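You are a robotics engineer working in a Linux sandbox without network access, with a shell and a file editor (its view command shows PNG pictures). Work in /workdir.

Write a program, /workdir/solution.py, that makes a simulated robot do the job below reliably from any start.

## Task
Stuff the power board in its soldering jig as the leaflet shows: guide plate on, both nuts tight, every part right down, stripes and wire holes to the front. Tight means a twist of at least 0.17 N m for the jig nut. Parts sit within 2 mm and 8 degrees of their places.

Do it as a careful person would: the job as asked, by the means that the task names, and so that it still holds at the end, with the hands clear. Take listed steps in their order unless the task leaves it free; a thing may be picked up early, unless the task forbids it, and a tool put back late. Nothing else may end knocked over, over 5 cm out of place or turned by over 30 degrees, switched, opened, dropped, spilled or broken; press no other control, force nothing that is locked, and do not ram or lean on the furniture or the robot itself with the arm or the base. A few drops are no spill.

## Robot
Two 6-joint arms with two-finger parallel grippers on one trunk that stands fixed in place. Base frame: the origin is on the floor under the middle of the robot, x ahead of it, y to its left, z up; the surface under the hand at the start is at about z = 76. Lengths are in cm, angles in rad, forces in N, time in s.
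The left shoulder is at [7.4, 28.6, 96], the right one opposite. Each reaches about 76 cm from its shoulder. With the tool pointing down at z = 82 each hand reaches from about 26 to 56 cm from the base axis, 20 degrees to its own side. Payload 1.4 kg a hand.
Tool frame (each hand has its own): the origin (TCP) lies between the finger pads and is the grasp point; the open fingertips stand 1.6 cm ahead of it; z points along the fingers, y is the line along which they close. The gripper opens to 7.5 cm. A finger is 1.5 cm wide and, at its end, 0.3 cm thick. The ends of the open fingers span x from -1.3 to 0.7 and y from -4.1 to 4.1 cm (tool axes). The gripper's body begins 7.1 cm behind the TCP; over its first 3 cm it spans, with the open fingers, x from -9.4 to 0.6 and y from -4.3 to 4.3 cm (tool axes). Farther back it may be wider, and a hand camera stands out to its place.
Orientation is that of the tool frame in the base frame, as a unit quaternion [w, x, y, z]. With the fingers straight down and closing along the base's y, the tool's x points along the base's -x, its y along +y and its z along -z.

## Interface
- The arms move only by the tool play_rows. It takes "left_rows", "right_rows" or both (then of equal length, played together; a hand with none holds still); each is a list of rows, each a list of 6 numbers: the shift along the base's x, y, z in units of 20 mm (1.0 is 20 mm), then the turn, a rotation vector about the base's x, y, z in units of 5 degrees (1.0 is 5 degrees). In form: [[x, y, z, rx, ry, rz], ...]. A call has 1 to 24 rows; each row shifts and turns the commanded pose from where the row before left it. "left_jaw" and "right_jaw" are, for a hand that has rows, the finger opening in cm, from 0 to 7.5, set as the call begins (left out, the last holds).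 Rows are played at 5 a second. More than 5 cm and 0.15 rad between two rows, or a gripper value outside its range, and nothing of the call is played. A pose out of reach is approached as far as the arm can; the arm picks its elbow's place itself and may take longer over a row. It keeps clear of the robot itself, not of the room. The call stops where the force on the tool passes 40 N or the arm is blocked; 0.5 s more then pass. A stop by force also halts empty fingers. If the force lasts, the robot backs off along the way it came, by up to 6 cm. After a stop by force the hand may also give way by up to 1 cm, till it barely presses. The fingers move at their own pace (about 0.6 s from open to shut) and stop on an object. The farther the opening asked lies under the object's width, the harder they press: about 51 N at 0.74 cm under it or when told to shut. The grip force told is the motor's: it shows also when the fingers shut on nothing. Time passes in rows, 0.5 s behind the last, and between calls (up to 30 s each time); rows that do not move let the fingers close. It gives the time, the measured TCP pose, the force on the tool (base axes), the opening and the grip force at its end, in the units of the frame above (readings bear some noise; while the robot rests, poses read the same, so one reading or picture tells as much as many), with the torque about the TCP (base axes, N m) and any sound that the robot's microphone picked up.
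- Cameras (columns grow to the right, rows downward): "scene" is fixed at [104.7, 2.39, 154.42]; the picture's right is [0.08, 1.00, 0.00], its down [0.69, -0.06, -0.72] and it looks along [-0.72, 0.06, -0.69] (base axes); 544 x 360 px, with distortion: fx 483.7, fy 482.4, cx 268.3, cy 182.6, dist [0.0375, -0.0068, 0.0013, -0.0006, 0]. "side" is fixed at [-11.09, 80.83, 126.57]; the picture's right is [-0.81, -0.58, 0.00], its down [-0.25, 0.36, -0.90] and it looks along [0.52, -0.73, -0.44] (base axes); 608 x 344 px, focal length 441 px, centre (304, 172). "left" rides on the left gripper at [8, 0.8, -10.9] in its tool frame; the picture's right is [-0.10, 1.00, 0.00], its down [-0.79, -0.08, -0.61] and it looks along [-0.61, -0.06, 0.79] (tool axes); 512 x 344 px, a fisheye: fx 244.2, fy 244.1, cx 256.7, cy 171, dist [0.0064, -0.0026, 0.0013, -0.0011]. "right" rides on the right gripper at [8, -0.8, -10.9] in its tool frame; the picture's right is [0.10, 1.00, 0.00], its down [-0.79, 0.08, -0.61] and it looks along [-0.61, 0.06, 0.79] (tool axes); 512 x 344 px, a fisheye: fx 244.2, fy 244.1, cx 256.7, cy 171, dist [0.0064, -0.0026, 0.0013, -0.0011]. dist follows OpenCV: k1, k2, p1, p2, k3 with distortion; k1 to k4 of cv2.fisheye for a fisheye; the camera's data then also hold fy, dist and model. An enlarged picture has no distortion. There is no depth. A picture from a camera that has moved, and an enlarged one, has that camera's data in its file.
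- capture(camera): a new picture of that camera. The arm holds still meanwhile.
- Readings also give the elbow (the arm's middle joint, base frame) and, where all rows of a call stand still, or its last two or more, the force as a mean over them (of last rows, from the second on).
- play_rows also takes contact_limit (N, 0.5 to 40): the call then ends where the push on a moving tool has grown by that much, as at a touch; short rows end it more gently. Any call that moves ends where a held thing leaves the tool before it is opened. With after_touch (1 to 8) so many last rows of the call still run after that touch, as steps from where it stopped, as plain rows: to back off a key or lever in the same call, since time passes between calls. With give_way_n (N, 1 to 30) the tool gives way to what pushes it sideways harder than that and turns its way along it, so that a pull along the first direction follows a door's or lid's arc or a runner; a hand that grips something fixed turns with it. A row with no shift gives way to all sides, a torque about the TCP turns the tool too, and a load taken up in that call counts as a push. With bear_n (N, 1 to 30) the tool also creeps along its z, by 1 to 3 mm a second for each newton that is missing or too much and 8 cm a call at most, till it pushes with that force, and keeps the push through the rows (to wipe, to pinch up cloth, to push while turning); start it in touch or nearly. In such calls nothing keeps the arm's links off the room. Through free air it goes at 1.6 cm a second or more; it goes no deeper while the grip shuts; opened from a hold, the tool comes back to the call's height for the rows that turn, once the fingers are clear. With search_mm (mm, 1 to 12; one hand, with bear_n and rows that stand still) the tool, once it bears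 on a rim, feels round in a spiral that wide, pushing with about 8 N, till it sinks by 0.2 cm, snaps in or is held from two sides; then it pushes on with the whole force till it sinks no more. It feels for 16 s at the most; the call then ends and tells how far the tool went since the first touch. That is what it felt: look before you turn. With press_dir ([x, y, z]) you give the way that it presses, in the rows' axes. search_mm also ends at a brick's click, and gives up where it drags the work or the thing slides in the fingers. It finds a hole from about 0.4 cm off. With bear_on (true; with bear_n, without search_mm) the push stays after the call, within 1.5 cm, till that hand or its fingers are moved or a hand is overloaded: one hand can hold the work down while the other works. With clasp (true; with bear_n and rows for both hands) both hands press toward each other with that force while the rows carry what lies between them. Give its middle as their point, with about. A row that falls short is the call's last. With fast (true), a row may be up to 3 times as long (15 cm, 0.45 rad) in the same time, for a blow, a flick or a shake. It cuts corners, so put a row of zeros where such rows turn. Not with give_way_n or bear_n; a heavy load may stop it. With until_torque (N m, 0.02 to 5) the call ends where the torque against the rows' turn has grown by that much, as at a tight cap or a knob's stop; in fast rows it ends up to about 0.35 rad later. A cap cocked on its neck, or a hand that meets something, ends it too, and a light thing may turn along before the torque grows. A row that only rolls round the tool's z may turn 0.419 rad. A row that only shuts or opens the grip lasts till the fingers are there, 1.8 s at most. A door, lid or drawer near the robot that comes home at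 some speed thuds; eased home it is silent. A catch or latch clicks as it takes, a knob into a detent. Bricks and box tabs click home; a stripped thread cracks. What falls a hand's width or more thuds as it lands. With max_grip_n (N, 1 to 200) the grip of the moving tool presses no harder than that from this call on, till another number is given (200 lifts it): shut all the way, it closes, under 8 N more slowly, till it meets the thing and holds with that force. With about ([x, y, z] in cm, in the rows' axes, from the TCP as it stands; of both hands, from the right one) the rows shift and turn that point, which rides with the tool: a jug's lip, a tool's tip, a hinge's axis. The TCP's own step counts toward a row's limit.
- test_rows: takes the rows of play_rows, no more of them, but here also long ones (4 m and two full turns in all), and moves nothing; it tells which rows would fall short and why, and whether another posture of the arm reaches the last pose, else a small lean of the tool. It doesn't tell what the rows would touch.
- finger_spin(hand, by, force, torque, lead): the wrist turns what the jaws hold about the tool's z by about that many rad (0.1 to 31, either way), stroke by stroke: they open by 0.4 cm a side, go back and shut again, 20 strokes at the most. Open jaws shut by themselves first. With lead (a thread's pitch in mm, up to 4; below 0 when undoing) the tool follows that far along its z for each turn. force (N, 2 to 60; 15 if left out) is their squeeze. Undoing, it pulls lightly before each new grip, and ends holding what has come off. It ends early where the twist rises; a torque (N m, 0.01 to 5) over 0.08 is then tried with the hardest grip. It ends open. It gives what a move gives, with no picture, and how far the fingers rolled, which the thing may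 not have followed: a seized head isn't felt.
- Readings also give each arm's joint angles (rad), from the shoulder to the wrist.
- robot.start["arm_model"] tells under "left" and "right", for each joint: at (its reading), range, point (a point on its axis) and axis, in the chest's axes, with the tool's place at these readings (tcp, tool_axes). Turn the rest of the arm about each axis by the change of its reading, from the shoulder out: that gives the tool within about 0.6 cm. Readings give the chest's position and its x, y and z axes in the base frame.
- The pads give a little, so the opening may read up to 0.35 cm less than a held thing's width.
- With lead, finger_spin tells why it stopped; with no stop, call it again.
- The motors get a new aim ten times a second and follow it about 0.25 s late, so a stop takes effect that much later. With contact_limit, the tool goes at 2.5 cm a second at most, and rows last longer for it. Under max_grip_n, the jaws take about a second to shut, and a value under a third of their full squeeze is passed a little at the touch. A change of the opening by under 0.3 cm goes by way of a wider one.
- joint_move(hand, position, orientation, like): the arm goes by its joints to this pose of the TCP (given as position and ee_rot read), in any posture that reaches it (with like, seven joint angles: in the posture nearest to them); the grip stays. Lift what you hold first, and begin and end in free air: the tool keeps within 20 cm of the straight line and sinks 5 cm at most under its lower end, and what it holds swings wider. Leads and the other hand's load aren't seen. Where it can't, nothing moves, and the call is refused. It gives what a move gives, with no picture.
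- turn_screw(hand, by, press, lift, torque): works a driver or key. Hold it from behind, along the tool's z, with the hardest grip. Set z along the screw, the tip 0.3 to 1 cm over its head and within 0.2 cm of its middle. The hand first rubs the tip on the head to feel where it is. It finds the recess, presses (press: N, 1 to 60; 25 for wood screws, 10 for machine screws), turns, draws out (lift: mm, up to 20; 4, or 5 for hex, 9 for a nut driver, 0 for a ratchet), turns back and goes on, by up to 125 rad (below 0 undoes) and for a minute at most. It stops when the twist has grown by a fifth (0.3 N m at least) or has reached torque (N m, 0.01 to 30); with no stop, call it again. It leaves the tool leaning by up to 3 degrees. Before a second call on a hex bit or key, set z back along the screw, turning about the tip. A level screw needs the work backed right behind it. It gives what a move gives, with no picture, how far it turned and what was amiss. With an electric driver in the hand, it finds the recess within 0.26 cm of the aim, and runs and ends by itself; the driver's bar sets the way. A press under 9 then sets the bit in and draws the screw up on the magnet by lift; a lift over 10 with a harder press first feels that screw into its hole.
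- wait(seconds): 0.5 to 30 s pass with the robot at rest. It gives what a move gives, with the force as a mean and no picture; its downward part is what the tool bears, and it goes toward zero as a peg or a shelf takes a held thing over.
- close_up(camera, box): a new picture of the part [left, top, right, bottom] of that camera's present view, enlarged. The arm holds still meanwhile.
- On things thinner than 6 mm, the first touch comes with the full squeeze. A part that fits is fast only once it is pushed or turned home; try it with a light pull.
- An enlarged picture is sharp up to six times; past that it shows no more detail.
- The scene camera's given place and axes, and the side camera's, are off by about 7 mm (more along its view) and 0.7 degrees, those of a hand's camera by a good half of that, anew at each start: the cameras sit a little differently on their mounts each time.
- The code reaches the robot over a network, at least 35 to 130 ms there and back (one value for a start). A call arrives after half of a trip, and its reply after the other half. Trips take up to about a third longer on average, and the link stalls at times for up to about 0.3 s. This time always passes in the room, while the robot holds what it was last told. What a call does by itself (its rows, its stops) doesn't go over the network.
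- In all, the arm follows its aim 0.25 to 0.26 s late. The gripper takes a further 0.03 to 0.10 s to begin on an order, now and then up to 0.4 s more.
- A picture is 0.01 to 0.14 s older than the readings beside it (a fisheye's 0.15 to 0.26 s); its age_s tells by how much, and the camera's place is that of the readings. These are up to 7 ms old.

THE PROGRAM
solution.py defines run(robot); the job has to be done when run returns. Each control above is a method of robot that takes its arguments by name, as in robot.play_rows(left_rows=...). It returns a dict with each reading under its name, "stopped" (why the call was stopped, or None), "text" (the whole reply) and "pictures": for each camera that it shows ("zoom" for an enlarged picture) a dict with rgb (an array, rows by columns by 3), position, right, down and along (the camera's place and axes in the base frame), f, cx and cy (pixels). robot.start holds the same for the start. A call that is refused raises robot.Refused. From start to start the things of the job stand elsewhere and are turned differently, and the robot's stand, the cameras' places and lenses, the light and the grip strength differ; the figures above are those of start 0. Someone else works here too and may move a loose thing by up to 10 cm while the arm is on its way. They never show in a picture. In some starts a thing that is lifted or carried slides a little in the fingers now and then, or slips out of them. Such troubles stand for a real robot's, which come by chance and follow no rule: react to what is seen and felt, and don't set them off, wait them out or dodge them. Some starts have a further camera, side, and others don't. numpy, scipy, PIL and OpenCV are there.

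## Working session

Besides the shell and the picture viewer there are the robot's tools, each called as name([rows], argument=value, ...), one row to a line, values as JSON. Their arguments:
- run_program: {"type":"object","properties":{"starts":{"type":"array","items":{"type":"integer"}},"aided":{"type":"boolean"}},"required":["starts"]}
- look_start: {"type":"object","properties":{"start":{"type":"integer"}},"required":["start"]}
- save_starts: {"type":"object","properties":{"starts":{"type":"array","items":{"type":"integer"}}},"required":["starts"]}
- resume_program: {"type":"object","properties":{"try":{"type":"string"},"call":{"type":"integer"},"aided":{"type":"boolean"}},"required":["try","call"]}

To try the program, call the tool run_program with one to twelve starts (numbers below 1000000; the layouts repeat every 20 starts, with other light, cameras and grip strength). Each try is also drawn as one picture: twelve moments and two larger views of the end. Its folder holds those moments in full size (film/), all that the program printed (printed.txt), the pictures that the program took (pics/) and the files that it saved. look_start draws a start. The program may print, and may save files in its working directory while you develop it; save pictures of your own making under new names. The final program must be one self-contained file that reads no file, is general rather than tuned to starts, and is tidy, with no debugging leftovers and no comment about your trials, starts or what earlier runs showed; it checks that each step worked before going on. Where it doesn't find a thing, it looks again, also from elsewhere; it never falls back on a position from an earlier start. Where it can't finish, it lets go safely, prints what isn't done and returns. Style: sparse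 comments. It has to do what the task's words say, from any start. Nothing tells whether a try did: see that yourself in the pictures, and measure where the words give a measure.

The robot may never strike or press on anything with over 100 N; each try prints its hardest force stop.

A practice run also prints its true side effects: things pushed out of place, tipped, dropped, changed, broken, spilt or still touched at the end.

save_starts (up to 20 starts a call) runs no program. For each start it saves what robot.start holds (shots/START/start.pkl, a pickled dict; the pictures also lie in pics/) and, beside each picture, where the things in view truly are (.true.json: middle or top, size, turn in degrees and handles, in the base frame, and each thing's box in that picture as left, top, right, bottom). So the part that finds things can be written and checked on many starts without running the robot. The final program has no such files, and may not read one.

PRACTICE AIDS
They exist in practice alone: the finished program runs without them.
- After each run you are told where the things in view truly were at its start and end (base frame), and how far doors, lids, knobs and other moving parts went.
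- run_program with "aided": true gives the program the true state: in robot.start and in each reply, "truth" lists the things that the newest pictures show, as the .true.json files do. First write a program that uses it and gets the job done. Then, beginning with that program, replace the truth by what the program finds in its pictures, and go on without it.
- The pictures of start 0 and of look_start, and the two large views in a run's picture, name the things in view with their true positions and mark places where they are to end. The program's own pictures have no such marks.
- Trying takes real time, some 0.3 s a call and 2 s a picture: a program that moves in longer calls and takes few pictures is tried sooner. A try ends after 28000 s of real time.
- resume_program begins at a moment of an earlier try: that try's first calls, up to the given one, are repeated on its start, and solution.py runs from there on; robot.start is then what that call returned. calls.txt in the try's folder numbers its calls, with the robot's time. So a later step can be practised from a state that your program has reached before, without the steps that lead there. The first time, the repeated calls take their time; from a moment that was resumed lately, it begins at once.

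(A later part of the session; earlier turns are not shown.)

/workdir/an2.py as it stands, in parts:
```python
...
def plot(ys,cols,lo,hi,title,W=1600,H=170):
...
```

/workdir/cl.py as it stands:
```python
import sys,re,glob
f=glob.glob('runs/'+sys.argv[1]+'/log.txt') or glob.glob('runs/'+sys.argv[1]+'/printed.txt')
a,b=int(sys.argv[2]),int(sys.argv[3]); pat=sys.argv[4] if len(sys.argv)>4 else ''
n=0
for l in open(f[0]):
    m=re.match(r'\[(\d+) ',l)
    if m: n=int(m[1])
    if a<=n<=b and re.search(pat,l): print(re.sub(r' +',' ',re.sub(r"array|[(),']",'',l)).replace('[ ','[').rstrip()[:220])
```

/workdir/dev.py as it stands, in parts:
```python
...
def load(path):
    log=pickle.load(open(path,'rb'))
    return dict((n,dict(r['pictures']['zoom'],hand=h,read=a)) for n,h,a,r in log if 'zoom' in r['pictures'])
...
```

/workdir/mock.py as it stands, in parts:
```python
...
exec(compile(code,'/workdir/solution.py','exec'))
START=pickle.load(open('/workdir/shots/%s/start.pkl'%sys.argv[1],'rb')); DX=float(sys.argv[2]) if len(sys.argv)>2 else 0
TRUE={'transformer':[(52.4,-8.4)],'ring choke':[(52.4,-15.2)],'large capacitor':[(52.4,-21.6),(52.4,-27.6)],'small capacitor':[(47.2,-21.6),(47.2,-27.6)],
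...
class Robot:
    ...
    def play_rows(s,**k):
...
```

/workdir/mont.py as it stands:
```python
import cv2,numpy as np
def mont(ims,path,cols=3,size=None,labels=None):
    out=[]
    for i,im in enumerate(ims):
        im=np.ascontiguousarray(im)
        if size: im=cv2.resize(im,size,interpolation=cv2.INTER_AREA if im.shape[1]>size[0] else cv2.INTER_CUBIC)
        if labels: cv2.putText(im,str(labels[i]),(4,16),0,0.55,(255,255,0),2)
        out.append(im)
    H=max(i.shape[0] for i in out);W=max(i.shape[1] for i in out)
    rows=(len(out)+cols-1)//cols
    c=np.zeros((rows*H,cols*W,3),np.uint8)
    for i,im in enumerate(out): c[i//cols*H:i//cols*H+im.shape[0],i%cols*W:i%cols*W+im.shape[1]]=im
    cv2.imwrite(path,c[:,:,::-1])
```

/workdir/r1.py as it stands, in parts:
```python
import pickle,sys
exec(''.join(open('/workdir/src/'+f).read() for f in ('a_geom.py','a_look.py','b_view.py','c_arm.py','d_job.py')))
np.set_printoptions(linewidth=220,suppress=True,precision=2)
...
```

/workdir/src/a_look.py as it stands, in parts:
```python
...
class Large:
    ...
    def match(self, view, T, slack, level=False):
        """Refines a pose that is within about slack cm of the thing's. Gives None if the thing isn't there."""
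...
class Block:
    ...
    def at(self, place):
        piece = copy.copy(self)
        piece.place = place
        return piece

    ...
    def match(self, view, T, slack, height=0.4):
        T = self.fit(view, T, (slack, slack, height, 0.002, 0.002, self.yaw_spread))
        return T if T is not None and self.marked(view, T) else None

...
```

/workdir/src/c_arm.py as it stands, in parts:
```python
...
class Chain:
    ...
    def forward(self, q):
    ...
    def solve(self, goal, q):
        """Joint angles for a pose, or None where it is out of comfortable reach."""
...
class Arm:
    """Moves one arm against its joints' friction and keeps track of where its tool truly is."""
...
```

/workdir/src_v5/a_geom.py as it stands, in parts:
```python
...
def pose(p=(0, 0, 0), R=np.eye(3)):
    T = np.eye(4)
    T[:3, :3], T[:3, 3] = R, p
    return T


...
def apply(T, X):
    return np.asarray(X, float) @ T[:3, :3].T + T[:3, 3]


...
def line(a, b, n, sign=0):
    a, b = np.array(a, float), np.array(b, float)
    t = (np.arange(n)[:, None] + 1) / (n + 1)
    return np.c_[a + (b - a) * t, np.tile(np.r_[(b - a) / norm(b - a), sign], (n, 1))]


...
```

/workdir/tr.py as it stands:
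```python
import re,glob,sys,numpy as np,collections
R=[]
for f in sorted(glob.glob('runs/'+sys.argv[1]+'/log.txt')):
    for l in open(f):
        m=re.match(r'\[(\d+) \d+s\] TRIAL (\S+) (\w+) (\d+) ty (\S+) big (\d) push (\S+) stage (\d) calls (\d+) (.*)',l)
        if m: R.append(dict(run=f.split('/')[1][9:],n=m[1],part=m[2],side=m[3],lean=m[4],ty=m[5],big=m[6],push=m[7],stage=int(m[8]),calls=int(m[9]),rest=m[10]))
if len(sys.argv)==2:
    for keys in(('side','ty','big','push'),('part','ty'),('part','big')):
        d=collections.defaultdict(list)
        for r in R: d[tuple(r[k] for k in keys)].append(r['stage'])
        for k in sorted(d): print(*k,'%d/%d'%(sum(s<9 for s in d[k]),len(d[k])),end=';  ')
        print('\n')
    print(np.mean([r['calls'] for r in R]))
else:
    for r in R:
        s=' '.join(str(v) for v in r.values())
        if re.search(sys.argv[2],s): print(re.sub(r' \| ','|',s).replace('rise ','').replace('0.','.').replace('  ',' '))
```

```bash
cd /workdir && cat > d1.py <<'E'
import pickle,glob,re,numpy as np,sys
np.set_printoptions(linewidth=220,suppress=True,precision=1)
for run in sys.argv[2:]:
    M=pickle.load(open('runs/025_start%s/moves.pkl'%run,'rb')); M={m[0]:m for m in M}
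    for l in open('runs/025_start%s/log.txt'%run):
        m=re.match(r'\[(\d+) \d+s\] dipped \[(.*?)\]',l)
        if m and M[int(m[1])][1]==sys.argv[1]:
            n,side,q,c,cmds,q2,b,free,tool,rd,fn=M[int(m[1])]
            print(run,n,'el %.2f'%q[2],'z %.2f'%float(m[2].split()[2]),'slack0',(c-q)*1e3,'cmd',(cmds[-1]-q)[[1,3,4]]*1e3,'got',(q2-q)*1e3,'band',b[[1,3,4]]*1e3)
E
python d1.py right 5 13 | cut -c1-200 | sed 's/  */ /g' | head -42
```

```text
5 209 el 1.45 z 0.45 slack0 [ -4.8 13.8 8.6 -17. -14.5 -19.7] cmd [ 54.3 -43. -1.3] got [ 0. 24. 2. -28. 0. 0.] band [27.6 17.2 15. ]
5 218 el 0.71 z 0.66 slack0 [ -4.7 27. -4.5 7.7 -14.3 -18.2] cmd [ 48.6 -25.8 -10.4] got [ 0. 14. 0. 0. -5. 0.] band [28.1 17.4 15.1]
5 232 el 1.25 z 1.15 slack0 [-14.2 32.8 1.3 19.7 3.5 -7.9] cmd [ 60. -43.8 -2.9] got [ 0. 17.6 0. -29. 0. 0. ] band [28.8 18. 14.9]
5 246 el 0.78 z 0.80 slack0 [ -6.4 9.2 -0.3 26. -15.9 -2. ] cmd [ 51.6 -20.9 -14.9] got [ 0. 13. 0. 0. -6. 0.] band [31.3 17.1 14.8]
5 261 el 1.43 z 0.47 slack0 [ -1.2 -32.6 1.2 -21.3 14.1 20.3] cmd [ 58.7 -44.6 -7.3] got [ 0. 23.6 2. -26. -1.4 0. ] band [31.6 18.1 14.6]
5 269 el 0.73 z 0.44 slack0 [ -9.5 39. -30.5 26.1 -15.8 -15.7] cmd [ 56.6 -29.3 -17.4] got [ 0. 22. 0. -16. -10. 0.] band [33.1 18.1 14.7]
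5 279 el 1.42 z 0.47 slack0 [ 5.6 -8.6 2.9 25.9 -14.7 4. ] cmd [ 59.1 -42.5 -0.3] got [ 0. 23.6 0. -25. 1.4 0. ] band [33.3 18.1 14.6]
5 289 el 0.70 z 0.46 slack0 [ -2.4 18. -1.6 -21.1 12.7 -7.7] cmd [ 58.4 -24.5 -22.8] got [ 0. 26. -7. -8. -13.4 0. ] band [34. 18.3 14.3]
5 366 el 1.39 z 0.15 slack0 [ -3. -35.9 8.6 -8.8 -13.9 17.9] cmd [ 54.8 -43.6 -6.8] got [ 0. 26. 0. -28. 0. 5.] band [31.7 18.5 14.6]
5 382 el 0.70 z 0.30 slack0 [ -1.3 -20.2 -22.9 24.8 12.3 19. ] cmd [ 59.3 -25.3 -21.9] got [ 0. 21.6 11. -17. -13.4 7. ] band [31.8 17.7 14.2]
5 396 el 1.18 z 1.12 slack0 [ 0.6 -1. -23.1 5.7 -7. -20.1] cmd [ 59.4 -42.4 1.5] got [ 0. 14.6 0. -30. 0. -2. ] band [32. 18.7 14.1]
5 412 el 0.74 z 0.53 slack0 [ -1.3 -20.9 1.7 -27.5 12.4 -19.3] cmd [ 57.2 -25.6 -17.8] got [ 0. 19.6 0. -5. -6.4 5. ] band [34.7 18.3 14. ]
5 428 el 1.39 z 0.51 slack0 [ -6.5 -1.1 0.6 -9. 15.3 -16.2] cmd [ 64.6 -43.1 -2.3] got [ 1. 24.6 2. -26. 0. 0. ] band [34.4 19. 14.2]
5 444 el 0.71 z 0.92 slack0 [ -0.1 24.8 -7.8 -23.3 3.3 17.7] cmd [ 58.1 -34.9 -17.2] got [ 0. 12.6 0. -28. -8.4 4. ] band [35.2 19.4 14. ]
5 459 el 1.40 z 0.46 slack0 [-2.9 36.2 0.6 23.2 6.8 -9.1] cmd [ 68.2 -51.6 -5. ] got [ 0. 31. 0. -39. 0. 0.] band [35. 19.7 14. ]
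5 479 el 0.61 z 0.23 slack0 [ -0. -17.9 26.5 16.3 13.7 -4.2] cmd [ 54.5 -23.1 -18.6] got [ 0. 23. -0. -8. -8.4 0. ] band [32.7 17.2 13.7]
5 490 el 1.38 z 1.14 slack0 [ -4.5 -34.2 9. -17.2 -6.7 20.8] cmd [ 59.4 -40.2 0.2] got [ 0. 12.6 1. -35. 0. -4. ] band [32.7 17.6 13.6]
5 501 el 0.71 z 1.36 slack0 [ -4.5 21.3 22.9 11.8 -12.8 -15.8] cmd [ 56.1 -31.3 -14.8] got [ 0. 7. -2. -27. -2. 0.] band [32.4 17.4 13.6]
5 513 el 1.19 z 0.83 slack0 [ 2.1 -8.1 5.3 21.6 -15.1 8.8] cmd [ 57.4 -41.2 -0. ] got [ 0. 15.6 2. -24. 0.4 0. ] band [32.4 17.9 13.7]
5 529 el 0.73 z 0.59 slack0 [ -2.6 4. -24.5 -10.8 -0.7 16.2] cmd [ 56.2 -23.2 -16.7] got [ 0. 24. -9. -5. -8. 1.] band [33.5 18.2 13.7]
13 197 el 1.47 z 0.81 slack0 [ -3.7 13.5 10.5 -13.9 -19. 8.4] cmd [ 53.5 -39.8 -5.2] got [ 0. 19. 0. -30. 0. 0.] band [27.2 17. 17.5]
13 209 el 0.79 z 1.08 slack0 [ 5.1 -37.3 7. -21.9 -9.4 -7.3] cmd [ 50.9 -23.9 -22.9] got [ 0. 3. 10. -27. -14. 3.] band [29.7 17.3 17.5]
13 220 el 1.24 z 0.57 slack0 [ -5. -33.5 6.8 -15.5 15.9 8.4] cmd [ 50.6 -37.9 -2.8] got [ 0. 16.6 0. -13. 0. 0. ] band [30.4 17.5 17.4]
13 239 el 0.74 z 0.57 slack0 [ -0.3 -38.8 8.8 14.6 -4.2 -1.9] cmd [ 47.7 -31.2 -20.3] got [ 0. 16. 0. -31. -8. 0.] band [30.2 18.6 17. ]
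13 251 el 1.42 z 0.92 slack0 [ -0. -3.9 2. -17.4 18.2 -16.6] cmd [ 61.2 -36.6 -1.3] got [ 0. 21.6 0. -28. 4. 0. ] band [30.4 18.8 17.2]
13 262 el 0.72 z 0.55 slack0 [-1.2 7.1 9.4 22.3 20.7 -4.5] cmd [ 50.2 -26.7 -16. ] got [ 0. 18. -4. -18. -3.4 2. ] band [30.9 18.5 17.7]
13 272 el 1.42 z 0.63 slack0 [-11.4 -32.7 22.9 -20.3 17.4 16.3] cmd [ 53.9 -38.4 -1.4] got [ 0. 16.6 4. -29. 0. 0. ] band [30.7 18.5 17.7]
13 284 el 0.75 z 0.80 slack0 [ -0.6 4.6 -24.8 3.4 9. -1. ] cmd [ 59.2 -29. -20.7] got [ 0. 18. 2. -17. -19.4 0. ] band [31.7 18.4 17.8]
13 298 el 1.43 z 0.80 slack0 [ -1.2 -2. -0.8 -21.1 1.2 0.9] cmd [ 59.2 -45.4 -3.8] got [ 0. 19.6 0. -33. 0. 0. ] band [31.9 18.7 17.8]
13 321 el 0.79 z 0.89 slack0 [ -0. 7.4 -28.1 17.9 -17.4 -19.7] cmd [ 52.7 -30.6 -17.7] got [ 0. 9. 7. -18. -10. 0.] band [29.4 16.8 17.7]
13 333 el 1.22 z 0.88 slack0 [ -4.8 -15.3 4.4 18.6 -19.4 16.6] cmd [ 54.2 -39.8 -4.3] got [ 0. 14.6 2. -22. 0. 0. ] band [29.5 16.9 17.6]
13 345 el 0.75 z 0.61 slack0 [-9.8 16.4 -6. 7.9 -9.6 -8.1] cmd [ 55.3 -27.4 -11.4] got [ 0. 21. 0. -10. -3. 0.] band [30.7 16.9 17.6]
13 477 el 1.40 z 0.57 slack0 [ -8.1 31.7 17. -15.4 -16.4 17.8] cmd [ 60.6 -46.9 -5.8] got [ 0. 26. 0. -36. 0. 0.] band [30.3 17. 17.3]
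13 494 el 0.63 z 1.37 slack0 [ 0.1 4. 37.9 -14.5 0.3 19.2] cmd [ 58.4 -22.7 -15.6] got [ 0. 12. 0. -28. -3.4 6. ] band [29.1 18.3 17.2]
13 507 el 1.18 z 1.38 slack0 [ -1. -30.5 3.5 -19.9 2.4 4.5] cmd [ 53.9 -39. -6.4] got [ 0. 6.6 2. -28. 0. 0. ] band [29.1 18.4 17.4]
13 534 el 0.67 z 0.58 slack0 [ -0.1 -33. -15. 1.9 -8.9 17.9] cmd [ 49.7 -22.2 -14.6] got [ 0. 17.6 0. -14. -8. 0. ] band [29.8 17.8 17.6]
13 548 el 1.34 z 1.34 slack0 [ -1.7 43.9 1.1 19.1 9.8 -17.2] cmd [ 63.6 -47.4 -6.7] got [ 0. 15.6 0. -37. -1.4 0. ] band [30. 18.6 17.9]
13 556 el 1.35 z 0.89 slack0 [ 8.8 -32. 24.3 -25.2 17.9 16.6] cmd [ 55.6 -46. -2.3] got [ 0. 12.6 4. -33. 0. 0. ] band [29.9 18.9 17.9]
13 564 el 1.36 z 0.97 slack0 [ 1.9 -30.9 21.2 -21.9 17.9 -16.4] cmd [ 56.3 -44.2 -5.3] got [ 0. 9.6 8. -33. 0. 0. ] band [29.9 19.1 17.9]
13 577 el 1.38 z 1.05 slack0 [ 0.7 -29.9 6.5 -18.2 22.8 -2.1] cmd [ 57.4 -40.2 -0.2] got [ 0. 13.6 2. -31. 0. 0. ] band [29.9 19.2 17.5]
13 588 el 1.36 z 0.96 slack0 [ 2.6 -15.5 7.6 -19.1 16. -17.2] cmd [ 55.7 -39.5 -4.4] got [ 0. 13.6 2. -30. 0. 0. ] band [29.9 19.4 17.5]
```

```bash
cd /workdir && cat > d2.py <<'E'
import pickle,glob,re,sys
exec(''.join(open('/workdir/src/'+f).read() for f in ('a_geom.py','a_look.py','b_view.py','c_arm.py','d_job.py')))
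import matplotlib; matplotlib.use('Agg'); import matplotlib.pyplot as plt
class R: pass
fig,ax=plt.subplots(3,4,figsize=(18,12))
for col,(run,side) in enumerate((('5','right'),('13','right'),('0','left'),('7','left'))):
    R.start=pickle.load(open('shots/%s/start.pkl'%run,'rb')); a=Arm(R,side)
    M=pickle.load(open('runs/025_start%s/moves.pkl'%run,'rb'))
    X=[]
    for n,s,q,c,cmds,q2,b,free,tool,rd,fn in M:
        if s!=side or not free: continue
        T,J=a.chain.forward(q2); w=np.r_[rd[:3],np.array(rd[3:6])*100]
        tau=-(J.T@w)/Arm.STIFFNESS
        X.append(np.r_[norm(T[:2,3]-a.chain.points[0][:2]),q2-q,tau,cmds[-1]-q2,q2,n])
    X=np.array(X)
    for row,j in enumerate((1,2,3)):
        d=X[:,1+j]; 
        for sel,cc in(((d>0.003)&(d<0.03),'r'),(d>0.03,'orange'),((d<-0.003)&(d>-0.03),'b'),(d<-0.03,'c')):
            ax[row,col].plot(X[sel,0],X[sel,7+j]*1e3,'.',color=cc)
        ax[row,col].set_title('%s %s joint %d'%(run,side,j)); ax[row,col].grid()
plt.tight_layout(); plt.savefig('v/a.png',dpi=80)
E
python d2.py
```

```text
Traceback (most recent call last):
  File "/workdir/d2.py", line 3, in <module>
    import matplotlib; matplotlib.use('Agg'); import matplotlib.pyplot as plt
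    ^^^^^^^^^^^^^^^^^
ModuleNotFoundError: No module named 'matplotlib'
```

View /workdir/v/a.png

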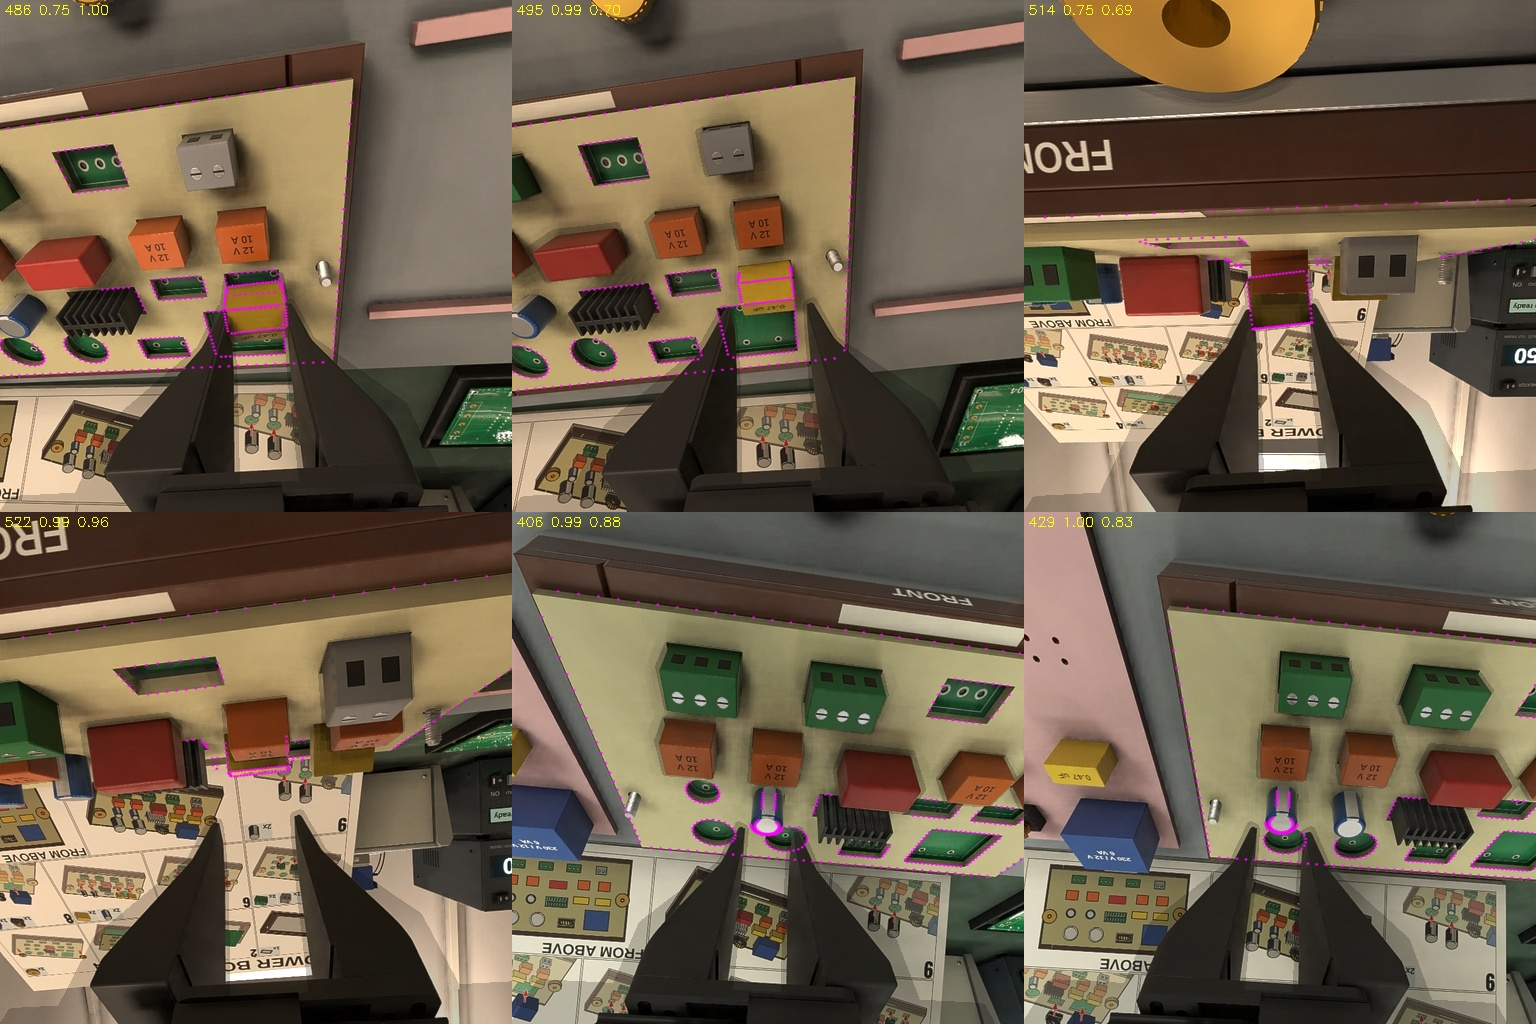

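```bash
cd /workdir && cat > plot.py <<'E'
import numpy as np,cv2
COL=dict(r=(0,0,255),orange=(0,150,255),b=(255,0,0),c=(200,200,0),k=(0,0,0),g=(0,160,0))
def panel(series,title,w=380,h=300,xr=None,yr=None):
    im=np.full((h,w,3),255,np.uint8); A=np.vstack([np.c_[x,y] for x,y,c in series if len(x)])
    xr=xr or (A[:,0].min(),A[:,0].max()); yr=yr or (A[:,1].min(),A[:,1].max())
    f=lambda x,y:(int(35+(x-xr[0])/(xr[1]-xr[0])*(w-45)),int(h-20-(y-yr[0])/(yr[1]-yr[0])*(h-40)))
    for y in np.linspace(*yr,7): cv2.line(im,f(xr[0],y),f(xr[1],y),(220,)*3); cv2.putText(im,'%.3g'%y,(0,f(0,y)[1]+4),0,.35,(0,0,0))
    for x in np.linspace(*xr,6): cv2.putText(im,'%.3g'%x,(f(x,0)[0]-10,h-5),0,.35,(0,0,0))
    for x,y,c in series:
        for a,b in zip(x,y): cv2.circle(im,f(a,b),2,COL[c],-1)
    cv2.putText(im,title,(40,12),0,.45,(0,0,0)); return im
def save(rows): cv2.imwrite('/workdir/v/a.png',np.vstack([np.hstack(r) for r in rows]))
E
python - <<'E'
s=open('/workdir/d2.py').read()
s=s.replace("import matplotlib; matplotlib.use('Agg'); import matplotlib.pyplot as plt","import plot").replace("fig,ax=plt.subplots(3,4,figsize=(18,12))","P=[[],[],[]]")
a=s.index("        for sel,cc")
s=s[:a]+"""        P[row].append(plot.panel([(X[sel,0],X[sel,7+j]*1e3,cc) for sel,cc in(((d>0.003)&(d<0.03),'r'),(d>0.03,'orange'),((d<-0.003)&(d>-0.03),'b'),(d<-0.03,'c'))],'%s %s joint %d'%(run,side,j),xr=(25,65),yr=(-60,60)))
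plot.save(P)
"""
open('/workdir/d2.py','w').write(s)
E
python d2.py
```

```text
(no output)
```

View /workdir/v/a.png

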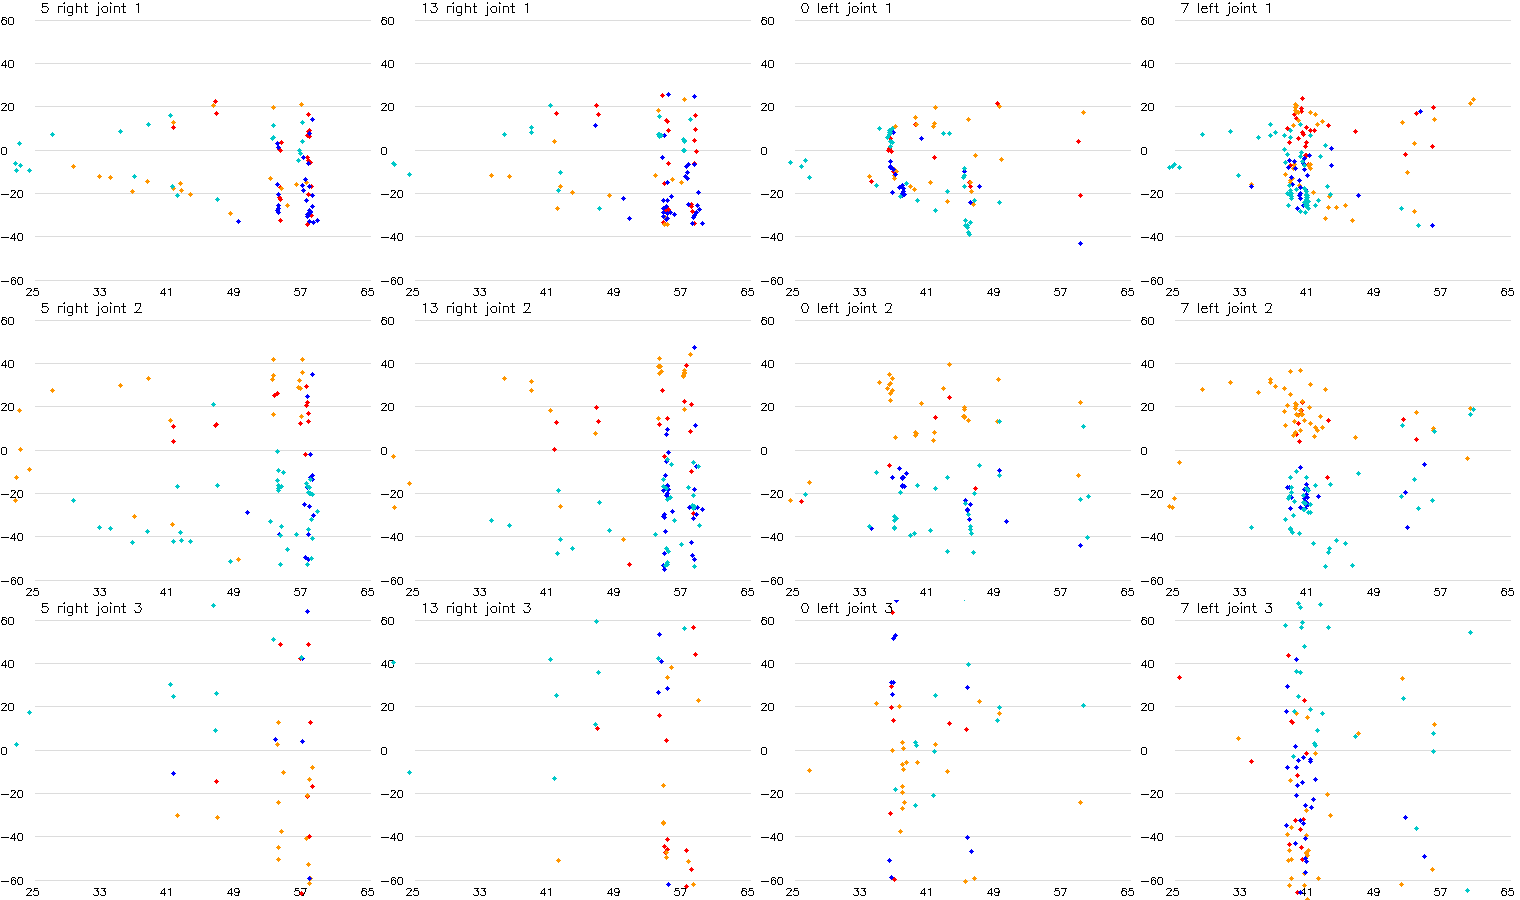

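```bash
cd /workdir && cat > d3.py <<'E'
import pickle,glob,re,sys
exec(''.join(open('/workdir/src/'+f).read() for f in ('a_geom.py','a_look.py','b_view.py','c_arm.py','d_job.py')))
import plot
class R: pass
def slack(run,side):
    R.start=pickle.load(open('shots/%s/start.pkl'%run.split('start')[1],'rb')); a=Arm(R,side); ch=a.chain
    M=pickle.load(open('runs/%s/moves.pkl'%run,'rb'))
    stops={int(m[1]) for m in re.finditer(r'\[(\d+) \d+s\] CALL play_rows.*(stopped|left the)',open('runs/%s/log.txt'%run).read())}
    X=[]; C=ch.forward(a.q)[0]
    for n,s,q,c,cmds,q2,b,free,tool,rd,fn in M:
        if s!=side: continue
        if n in stops: break
        A,B=ch.forward(c)[0],ch.forward(cmds[-1])[0]
        C=pose(C[:3,3]+B[:3,3]-A[:3,3],B[:3,:3]@A[:3,:3].T@C[:3,:3]); qc=ch.solve(C,cmds[-1])
        if not free or qc is None: continue
        T,J=ch.forward(q2)
        P=lambda k,p: apply(ch.forward(np.r_[q2[:k],ch.at[k:]])[0]@inv(ch.tool),ch.points[p])
        r=lambda p: norm(p[:2]-ch.points[0][:2])
        last=np.array([next((np.sign(d) for d in np.diff(cmds[::-1,j]) if abs(d)>1e-4),0) for j in range(6)])
        d=(q2-q)*((np.sign(q2-q)==np.sign(cmds[-1]-q2)))
        X.append(np.r_[r(T[:3,3]),d,qc-q2,q2,n,r(P(2,2)),r(P(3,3)),cmds[-1]-q2])
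    return np.array(X)
if __name__=='__main__':
    P=[[],[],[]]
    for run,side in (('025_start5','right'),('024_start5','right'),('024_start5','left'),('024_start7','right')):
        X=slack(run,side)
        for row,j in enumerate((1,2,3)):
            d=X[:,1+j]
            P[row].append(plot.panel([(X[sel,21],X[sel,7+j]*1e3,cc) for sel,cc in(((d>0.003)&(d<0.03),'r'),(d>0.03,'orange'),((d<-0.003)&(d>-0.03),'b'),(d<-0.03,'c'))],'%s %s joint %d'%(run,side,j),xr=(15,55),yr=(-60,60)))
    plot.save(P)
E
python d3.py
```

```text
(no output)
```

View /workdir/v/a.png

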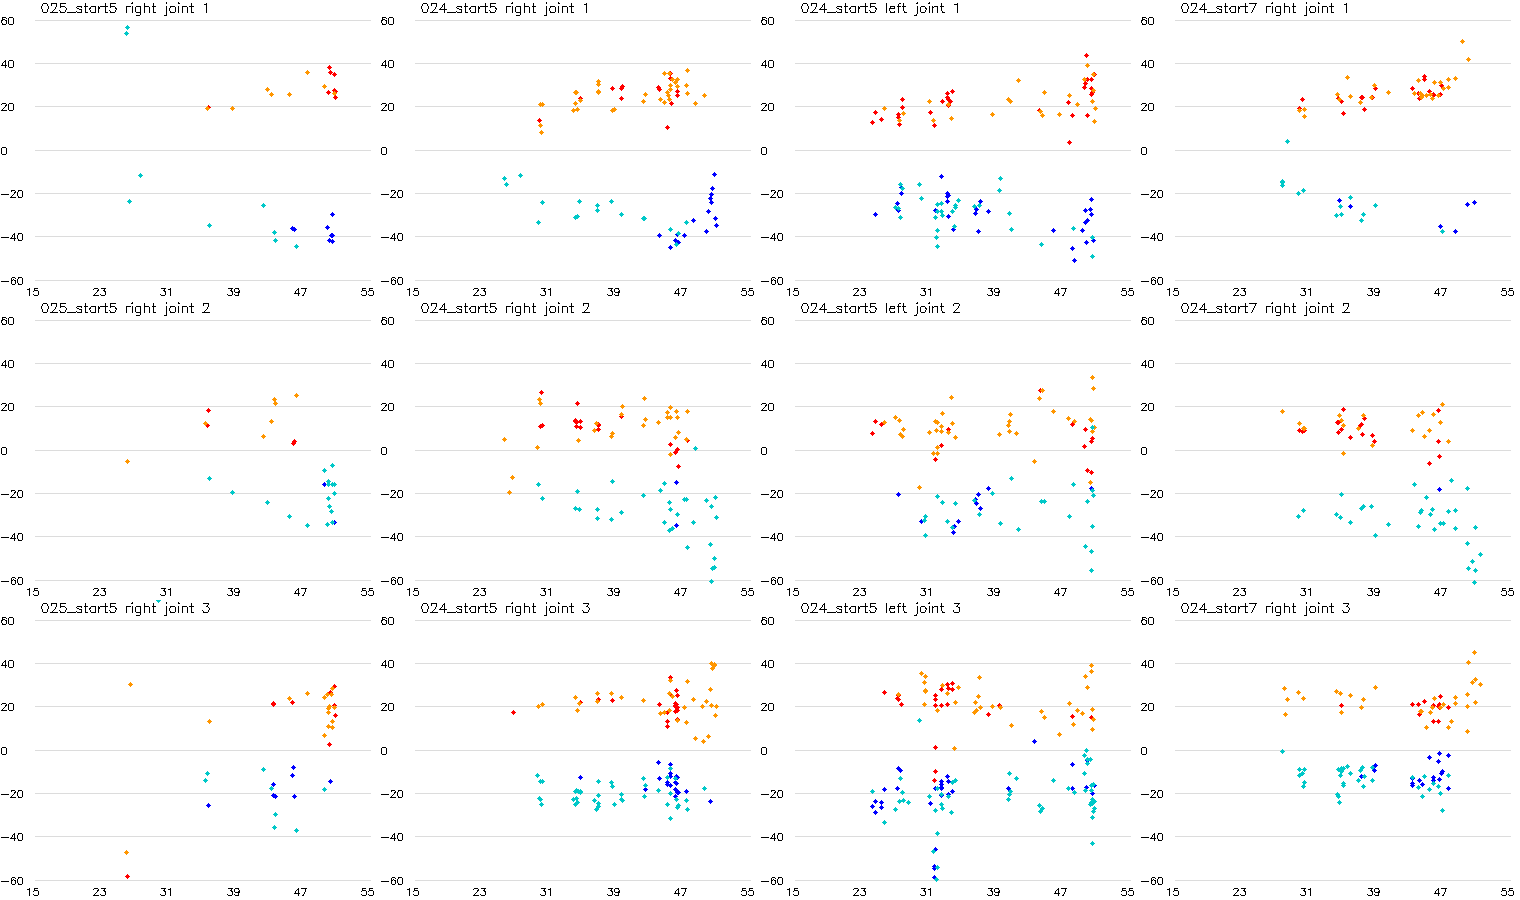

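```bash
cd /workdir && python tr.py '025*' '^0 .*two|^7 .*film|^10 .*film|ring' | cut -c1-165 | awk 'NR<5 || NR>12'
```

```text
0 107 two-way left 12 1 1 4.5 9 13 .25 yaw -.7|ho .01 -.29 1.54|di -.02 .08 .78|pu -1.55 -2.29 .68|ri -.61 -1.08 .82|se -.46 -.95 .63|wi -.45 -.95 .63|xs .61 -.93 .6
0 119 two-way left 12 -1 1 3 9 10 .25 yaw .1|ho .21 .27 1.61|di .05 -.18 .56|pu -.16 -.25 .53|ri .01 -.29 .64|se .07 -.12 .64|wi .13 -.13 .64|xs .55 1.45 .68
0 133 two-way left 12 1 1 3 9 12 .25 yaw .1|ho -.09 -.13 1.47|di .11 .06 .83|pu -.20 -.58 .76|ri -.21 -.81 .81|se -.24 -.73 .61|wi -.18 -.74 .61|xs .31 -1.25 .64
0 150 two-way left 12 -1 0 3 9 15 .15 yaw -.1|ho .03 .12 1.56|di .13 .24 .66|pu -.03 .27 .65|ri -.19 .06 .69|se -.18 .01 .59|wi .02 .04 .58|xs .23 1.34 .57
10 301 film_ca left 33 -1 0 3 9 11 .13 yaw .0|ho .10 .12 1.28|di .21 .40 .64|pu -.18 -.18 .55|ri -.13 -.18 .33|se -.15 -.22 .21|wi .06 -.12 .26|xs .05 -.12 .26
10 314 film_ca left 33 1 0 3 9 11 .13 yaw .2|ho .06 -.21 1.73|di .13 .08 .62|pu -.23 -.02 .66|ri -.15 -.16 .72|se -.16 .01 .37|wi -.01 .07 .30|xs -.03 .06 .30
10 333 film_ca left 33 -1 1 2 0 17 .22 yaw .2|ho .07 .39 1.30|di .15 .39 .49|pu -.20 -.01 .33|ri -.12 -.07 .28|se -.13 -.12 .17
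10 347 film_ca left 33 1 1 2 9 12 .22 yaw .4|ho .01 -.15 1.54|di .09 .10 .43|pu -.18 .12 .20|ri -.20 -.08 .51|se -.15 -.07 .39|wi .12 .03 .33|xs .12 .03 .33
10 356 film_ca left 33 -1 1 4.5 0 7 .22 yaw -.0|ho .21 .29 1.75|di .18 .32 .53|pu -.25 -.13 .42|ri -.09 -.04 .25|se -.10 -.08 .13
10 368 film_ca left 33 1 1 4.5 9 10 .22 yaw .3|ho .19 -.06 1.71|di .19 -.06 .63|pu -.31 -.19 .66|ri -.20 -.19 .63|se -.10 -.15 .45|wi .16 .00 .34|xs .10 -.01 .35
10 377 film_ca left 33 -1 1 3 0 7 .22 yaw -.1|ho .16 .22 1.52|di .15 .21 .45|pu -.13 -.01 .33|ri -.13 .05 .27|se -.14 .00 .16
10 387 film_ca left 33 1 1 3 9 8 .22 yaw .1|ho .07 -.24 1.74|di .12 .31 .60|pu -.30 -.09 .69|ri -.23 -.13 .65|se -.15 -.09 .39|wi .11 .04 .30|xs -.01 .01 .29
10 397 film_ca left 33 -1 0 3 0 8 .13 yaw .2|ho .04 .21 1.55|di .14 .22 .54|pu -.06 -.09 .37|ri -.11 -.16 .27|se -.10 -.17 .20
10 422 film_ca left 48 -1 0 3 0 10 .13 yaw .2|ho .05 .23 1.61|di .20 .23 .44|pu -.16 -.20 .13|ri -.21 -.33 .03|se -.04 -.20 -.26
10 433 film_ca left 48 1 0 3 9 9 .13 yaw .2|ho .08 .09 1.25|di .24 -.12 .55|pu -.38 -.31 .56|ri -.35 -.34 .62|se -.34 -.28 .42|wi -.02 -.22 .43|xs .08 -.14 .34
10 445 film_ca left 48 -1 1 2 0 10 .22 yaw -.1|ho .11 .08 1.57|di .20 .24 .31|pu -.05 -.05 .10|ri -.17 -.23 .07|se -.08 -.21 -.26
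10 456 film_ca left 48 1 1 2 0 9 .22 yaw .2|ho .05 -.14 1.68|di .03 .19 .52|pu -.13 .16 .51|ri -.13 .16 .10|se -.16 .22 -.18
15 543 ring_ch right 48 -1 1 3 0 11 .29 yaw -.3|ho .17 -.04 1.42|di .38 .20 .31|pu .02 .17 .25|ri -.04 .08 -.11|se .01 .04 -.22
15 558 ring_ch right 48 -1 0 3 9 13 .17 yaw -.2|ho .23 .11 1.68|di .65 .47 1.35|pu -1.47 -.21 .87|ri -1.05 -.03 .96|se -.71 .16 1.00|wi -.21 .15 .50|xs .12 .12 .74
15 566 ring_ch right 48 -1 0 3 9 6 .17 yaw -.6|ho .11 .11 1.45|di .82 .74 1.83|pu -1.45 -.26 .95|ri -.93 -.07 1.04|se -.54 .18 1.08
15 576 ring_ch right 48 -1 1 2 9 8 .29 yaw -.4|ho .12 .15 1.45|di .73 .64 1.43|pu -.49 -.16 .64|ri -.52 -.16 .60|se -.47 -.13 .59|wi -.38 -.21 .55|xs -.13 -.03 .80
15 586 ring_ch right 48 -1 1 2 9 8 .29 yaw -.3|ho .08 .20 1.68|di .25 .36 .73|pu -.47 -.06 .51|ri -.41 -.19 .57|se -.33 -.13 .61|wi -.10 -.12 .40|xs -.06 .07 .50
15 596 ring_ch right 48 -1 1 4.5 9 8 .29 yaw -.2|ho .03 -.05 1.34|di .39 .33 .86|pu -.71 -.09 .41|ri -.52 -.14 .59|se -.12 .17 .56|wi -.40 -.17 .47|xs -.01 .16 .62
15 608 ring_ch right 48 -1 1 4.5 9 10 .29 yaw -.2|ho .17 .14 1.57|di .55 .46 .87|pu -.63 -.07 .46|ri -.51 -.15 .58|se -.52 -.19 .40|wi -.43 -.23 .35|xs .19 -.05 .93
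15 622 ring_ch right 48 -1 1 3 9 12 .29 yaw -.1|ho .07 -.06 1.46|di .62 .43 1.16|pu -.61 -.19 .53|ri -.49 -.23 .55|se -.47 -.23 .55|wi -.36 -.23 .43|xs -.02 -.07 .51
15 634 ring_ch right 48 -1 1 3 9 10 .29 yaw -.3|ho .15 .19 1.67|di .58 .54 1.45|pu -1.45 -.15 .88|ri -.54 -.25 .58|se -.54 -.25 .58|wi -.54 -.30 .34|xs -.25 -.15 .73
15 646 ring_ch right 48 -1 0 3 9 10 .17 yaw -.1|ho -.05 .09 1.49|di .32 .37 .97|pu -.64 -.26 .50|ri -.61 -.31 .56|se -.20 .03 .52|wi -.37 -.23 .44|xs -.02 .07 .76
15 658 ring_ch right 48 -1 0 3 9 10 .17 yaw -.1|ho .11 .01 1.62|di .98 .77 1.93|pu -1.46 -.35 .94|ri -.99 -.09 .98|se -.46 .16 .54|wi -.33 .07 .50|xs .25 .23 1.09
15 669 ring_ch right 48 -1 1 2 0 9 .29 yaw -.7|ho .22 .11 1.48|di .58 .47 1.01|pu -.54 -.12 .51|ri -.15 .11 -.21|se -.13 .10 -.23
3 410 ring_ch right 45 -1 1 2 9 11 .29 yaw .1|ho .06 -.01 1.19|di .58 .42 .79|pu -.43 -.23 .37|ri -.41 .08 .63|se -.27 .22 .54|wi -.29 -.01 .36|xs .19 .29 .79
3 420 ring_ch right 45 -1 1 2 0 8 .29 yaw -.5|ho -.05 -.15 1.19|di .29 .24 .47|pu -.03 .07 .31|ri -.02 -.04 .01|se -.03 -.05 -.24
3 430 ring_ch right 45 -1 1 4.5 0 8 .29 yaw -.1|ho -.08 .09 1.41|di .33 .38 .88|pu -.17 .05 .59|ri -.06 -.03 -.02|se -.06 -.03 -.12
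3 450 ring_ch right 45 -1 1 4.5 9 18 .29 yaw .9|ho .20 .22 1.79|di .79 .68 1.66|pu -2.18 -.20 .93|ri -.48 -.26 .66|se -.38 -.22 .64|wi -.24 -.11 .43|xs 1.86 -.04 .90
3 461 ring_ch right 45 -1 1 3 0 9 .29 yaw -.2|ho -.07 .11 1.29|di .62 .63 1.06|pu -.54 -.21 .35|ri -.11 -.01 -.10|se -.02 -.00 -.15
3 473 ring_ch right 45 -1 1 3 0 10 .29 yaw .0|ho -.14 -.06 1.33|di .10 .14 .42|pu -.05 .06 .35|ri -.11 -.12 -.14|se -.11 -.12 -.19
3 484 ring_ch right 45 -1 0 3 2 9 .17 yaw -.0|ho .16 .10 1.54|di .37 .29 .75|pu -.61 -.25 .46|ri -.49 -.35 .58|se -.08 .11 .57|wi -.24 -.13 .47|xs .13 .02 .14
3 496 ring_ch right 45 -1 0 3 9 10 .17 yaw .2|ho .05 -.04 1.32|di .45 .31 1.03|pu -1.55 -.09 .76|ri -.82 -.10 .89|se -.36 .04 .54|wi -.43 -.23 .20|xs .24 -.03 .81
3 508 ring_ch right 45 -1 1 2 9 10 .29 yaw .0|ho -.00 .10 1.70|di .13 .20 .75|pu -.52 -.14 .53|ri -.52 -.34 .59|se -.52 -.34 .46|wi -.32 -.30 .50|xs .17 -.09 .63
3 518 ring_ch right 45 -1 1 2 9 8 .29 yaw .2|ho -.09 -.00 1.50|di .49 .45 1.40|pu -.54 -.26 .75|ri -.52 -.32 .64|se -.24 -.01 .38|wi -.32 -.17 .34|xs -.04 -.15 .51
3 529 ring_ch right 45 -1 1 4.5 0 9 .29 yaw -.2|ho .00 .21 1.59|di .52 .59 1.42|pu -2.08 -.34 .90|ri -.06 -.07 .15|se .01 -.02 .01
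7 287 film_ca left 33 1 1 3 0 8 .22 yaw -.1|ho .15 -.01 1.59|di .09 .22 .50|pu -.27 .11 .45|ri -.19 .04 .11|se -.18 .11 -.03
7 308 film_ca left 33 -1 0 3 9 19 .13 yaw -.3|ho .17 -.16 1.61|di .31 .38 .77|pu -1.15 -.17 .66|ri -.90 -.15 .63|se -.59 .33 .37|wi -.65 .31 .49|xs .28 .30 .41
7 318 film_ca left 33 1 0 3 9 8 .13 yaw -.1|ho -.04 -.22 1.83|di .10 .13 .57|pu -1.70 -.59 .95|ri -1.56 -.34 .77|se -1.29 -.36 .63|wi -1.18 -.30 .56|xs .07 -.43 .59
7 329 film_ca left 33 -1 1 2 9 9 .22 yaw -.1|ho -.05 -.08 1.33|di .17 .41 .75|pu -.72 .11 .75|ri -.65 .06 .68|se -.46 .34 .56|wi -.39 .20 .45|xs .17 .21 .40
7 342 film_ca left 33 1 1 2 9 11 .22 yaw .2|ho .06 -.02 1.51|di .06 .18 .40|pu -1.11 -.45 .57|ri -1.16 -.50 .78|se -.99 -.45 .64|wi -.94 -.40 .55|xs -.01 -.28 .36
7 354 film_ca left 33 -1 1 4.5 9 10 .22 yaw -.3|ho .02 .02 1.39|di .17 .37 .77|pu -1.60 -.02 .69|ri -1.19 .12 .66|se -.99 .15 .50|wi -.76 .35 .59|xs .09 .23 .32
7 372 film_ca left 33 1 1 4.5 9 16 .22 yaw -.0|ho -.03 .10 1.43|di .15 .12 .49|pu -2.43 -1.25 1.53|ri -1.26 -.34 .82|se -1.03 -.35 .63|wi -.87 -.29 .59|xs .13 -.28 .
7 385 film_ca left 33 -1 1 3 9 11 .22 yaw -.5|ho .00 .07 1.33|di .28 .41 .59|pu -1.05 -.05 .61|ri -.84 .10 .68|se -.67 .23 .50|wi -.49 .32 .60|xs .41 .31 .52
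7 399 film_ca left 33 1 1 3 9 12 .22 yaw -.5|ho -.01 -.05 1.55|di .06 .08 .49|pu -1.55 -.85 1.12|ri -1.22 -.54 .81|se -1.01 -.46 .59|wi -.93 -.37 .59|xs .24 -.37 .42
7 413 film_ca left 33 -1 0 3 9 12 .13 yaw -.3|ho .18 .08 1.54|di .31 .32 .73|pu -1.12 -.18 .67|ri -.91 -.43 .64|se -.52 .19 .57|wi -.55 .14 .50|xs .32 .09 .44
7 430 film_ca left 33 1 0 3 9 15 .13 yaw -.1|ho -.11 .18 1.51|di .13 .20 .60|pu -1.67 -.55 1.11|ri -1.41 -.27 .81|se -1.19 -.29 .64|wi -1.13 -.27 .56|xs .04 -.31 .51
7 448 film_ca left 33 -1 1 2 9 16 .22 yaw -.6|ho .11 .19 1.54|di .31 .33 .75|pu -.57 .04 .67|ri -.43 -.06 .68|se -.34 .32 .50|wi -.36 .33 .48|xs .29 .29 .34
```

```bash
cd /workdir && python tr.py '025*' '^0 .*two' | cut -c1-165 | tail -8; python cl.py 025_start0 90 135 'load|sight'; python cl.py 025_start7 272 332 'load|sight'; python - <<'E'
import cv2,glob
from mont import mont
def near(run,n): return min(glob.glob('runs/%s/o*.jpg'%run),key=lambda f:abs(int(f[-8:-4])-n))
fs=[near('025_start0',n) for n in(94,100,146)]+[near('025_start7',n) for n in (282,289,325)]
mont([cv2.imread(f)[:,:,::-1] for f in fs],'v/a.png',3)
E
```

```text
0 163 two-way left 12 1 0 3 9 11 .15 yaw -.2|ho .02 -.16 1.74|di .17 -.14 .79|pu -.31 -.47 .76|ri -.43 -.87 .84|se -.44 -.76 .68|wi -.35 -.73 .63|xs .63 -1.00 .71
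0 180 two-way left 12 -1 1 2 9 15 .25 yaw .3|ho .17 .31 1.62|di .04 -.09 .66|pu -.08 -.08 .65|ri -.16 -.22 .64|se -.13 -.17 .65|wi -.03 -.03 .66|xs .47 1.41 .64
0 190 two-way left 12 1 1 2 9 8 .25 yaw -.4|ho -.08 -.19 1.69|di .08 .07 .71|pu -.09 -.06 .73|ri -.10 -.30 .73|se -.12 -.26 .64|wi .05 -.20 .64|xs .34 -.82 .69
0 202 two-way left 12 -1 1 4.5 9 10 .25 yaw -.0|ho -.04 .12 1.50|di .16 .33 .63|pu -.22 -.62 .43|ri -.01 -.54 .67|se -.02 -.57 .61|wi .04 -.50 .61|xs .09 -.33 .61
0 214 two-way left 12 1 1 4.5 9 10 .25 yaw .0|ho .12 -.07 1.31|di .09 .16 .80|pu -.27 -.40 .76|ri -.20 -.56 .79|se -.22 -.46 .63|wi -.20 -.45 .63|xs .41 -1.28 .68
0 226 two-way left 12 -1 1 3 9 10 .25 yaw -.0|ho -.01 .27 1.53|di .02 -.05 .65|pu -.04 -.11 .64|ri -.09 -.31 .64|se -.10 -.33 .53|wi .01 -.36 .53|xs .33 1.05 .60
0 239 two-way left 12 1 1 3 9 11 .25 yaw .3|ho -.01 -.25 1.65|di .03 .11 .77|pu -.22 -.11 .78|ri -.45 -.66 .81|se -.44 -.70 .69|wi -.33 -.67 .68|xs .15 -1.44 .71
0 254 two-way left 12 -1 0 3 9 13 .15 yaw .3|ho .04 .11 1.54|di .14 .13 .63|pu -.04 .06 .61|ri -.11 -.19 .65|se -.11 -.18 .62|wi -.06 -.14 .62|xs .41 1.20 .67
[94 149s] load two-way terminal NOT SEEN 0.50 38
[96 153s] load two-way terminal NOT SEEN 0.47 34
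[99 156s] load two-way terminal NOT SEEN 0.53 32
[101 158s] load two-way terminal NOT SEEN 0.43 24
[109 175s] load two-way terminal NOT SEEN 0.46 30
[111 177s] load two-way terminal NOT SEEN 0.45 33
[113 178s] load two-way terminal NOT SEEN 0.41 30
[121 195s] load two-way terminal NOT SEEN 0.42 27
[127 201s] load two-way terminal NOT SEEN 0.45 25
[135 218s] load two-way terminal NOT SEEN 0.37 15
[272 406s] sight_small film capacitor [18.62 0.47 0.24 0. 0. 0.45]
[274 407s] sight_small film capacitor [18.65 0.5 0.36 0. 0. 0.66]
[279 413s] load film capacitor [-0.01 -0.19 0.04 -0.67 -0.13 0.1 ] 0.98 51
[281 416s] load film capacitor [0.01 -0. 0.01 -0.34 -0.02 0. ] 0.85 44
[283 419s] load film capacitor [-0.01 0.08 -0.03 -0.29 0.09 -0.06] 0.96 50
[289 429s] load film capacitor [0.03 -0.49 0.1 -3.93 -0.02 0.02] 0.90 47
[291 431s] load film capacitor [0.14 2.33 -0.86 -16.85 0.06 -0.02] 0.94 58
[296 435s] load film capacitor [-0.02 0.04 0. 0.03 -0.05 0.01] 0.93 53
[299 438s] load film capacitor [-0. -0.02 0. -0.01 -0.06 0.02] 0.93 53
[302 440s] load film capacitor [0.01 0.08 0. -0.02 0.02 0.01] 0.89 51
[310 456s] load film capacitor [-0. -0.06 -0. 0.04 0.06 0. ] 0.93 53
[312 458s] load film capacitor [-0.03 -0.08 -0. -0.04 0.1 -0.04] 0.96 54
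[320 475s] load film capacitor [0.03 0.06 0. -0.03 -0.03 0.02] 0.91 52
[323 478s] load film capacitor [-0.01 -0.02 0. 0. -0.06 0.02] 0.91 52
[331 495s] load film capacitor [0.01 0.02 -0. 0.02 0.04 0.01] 0.95 53
```

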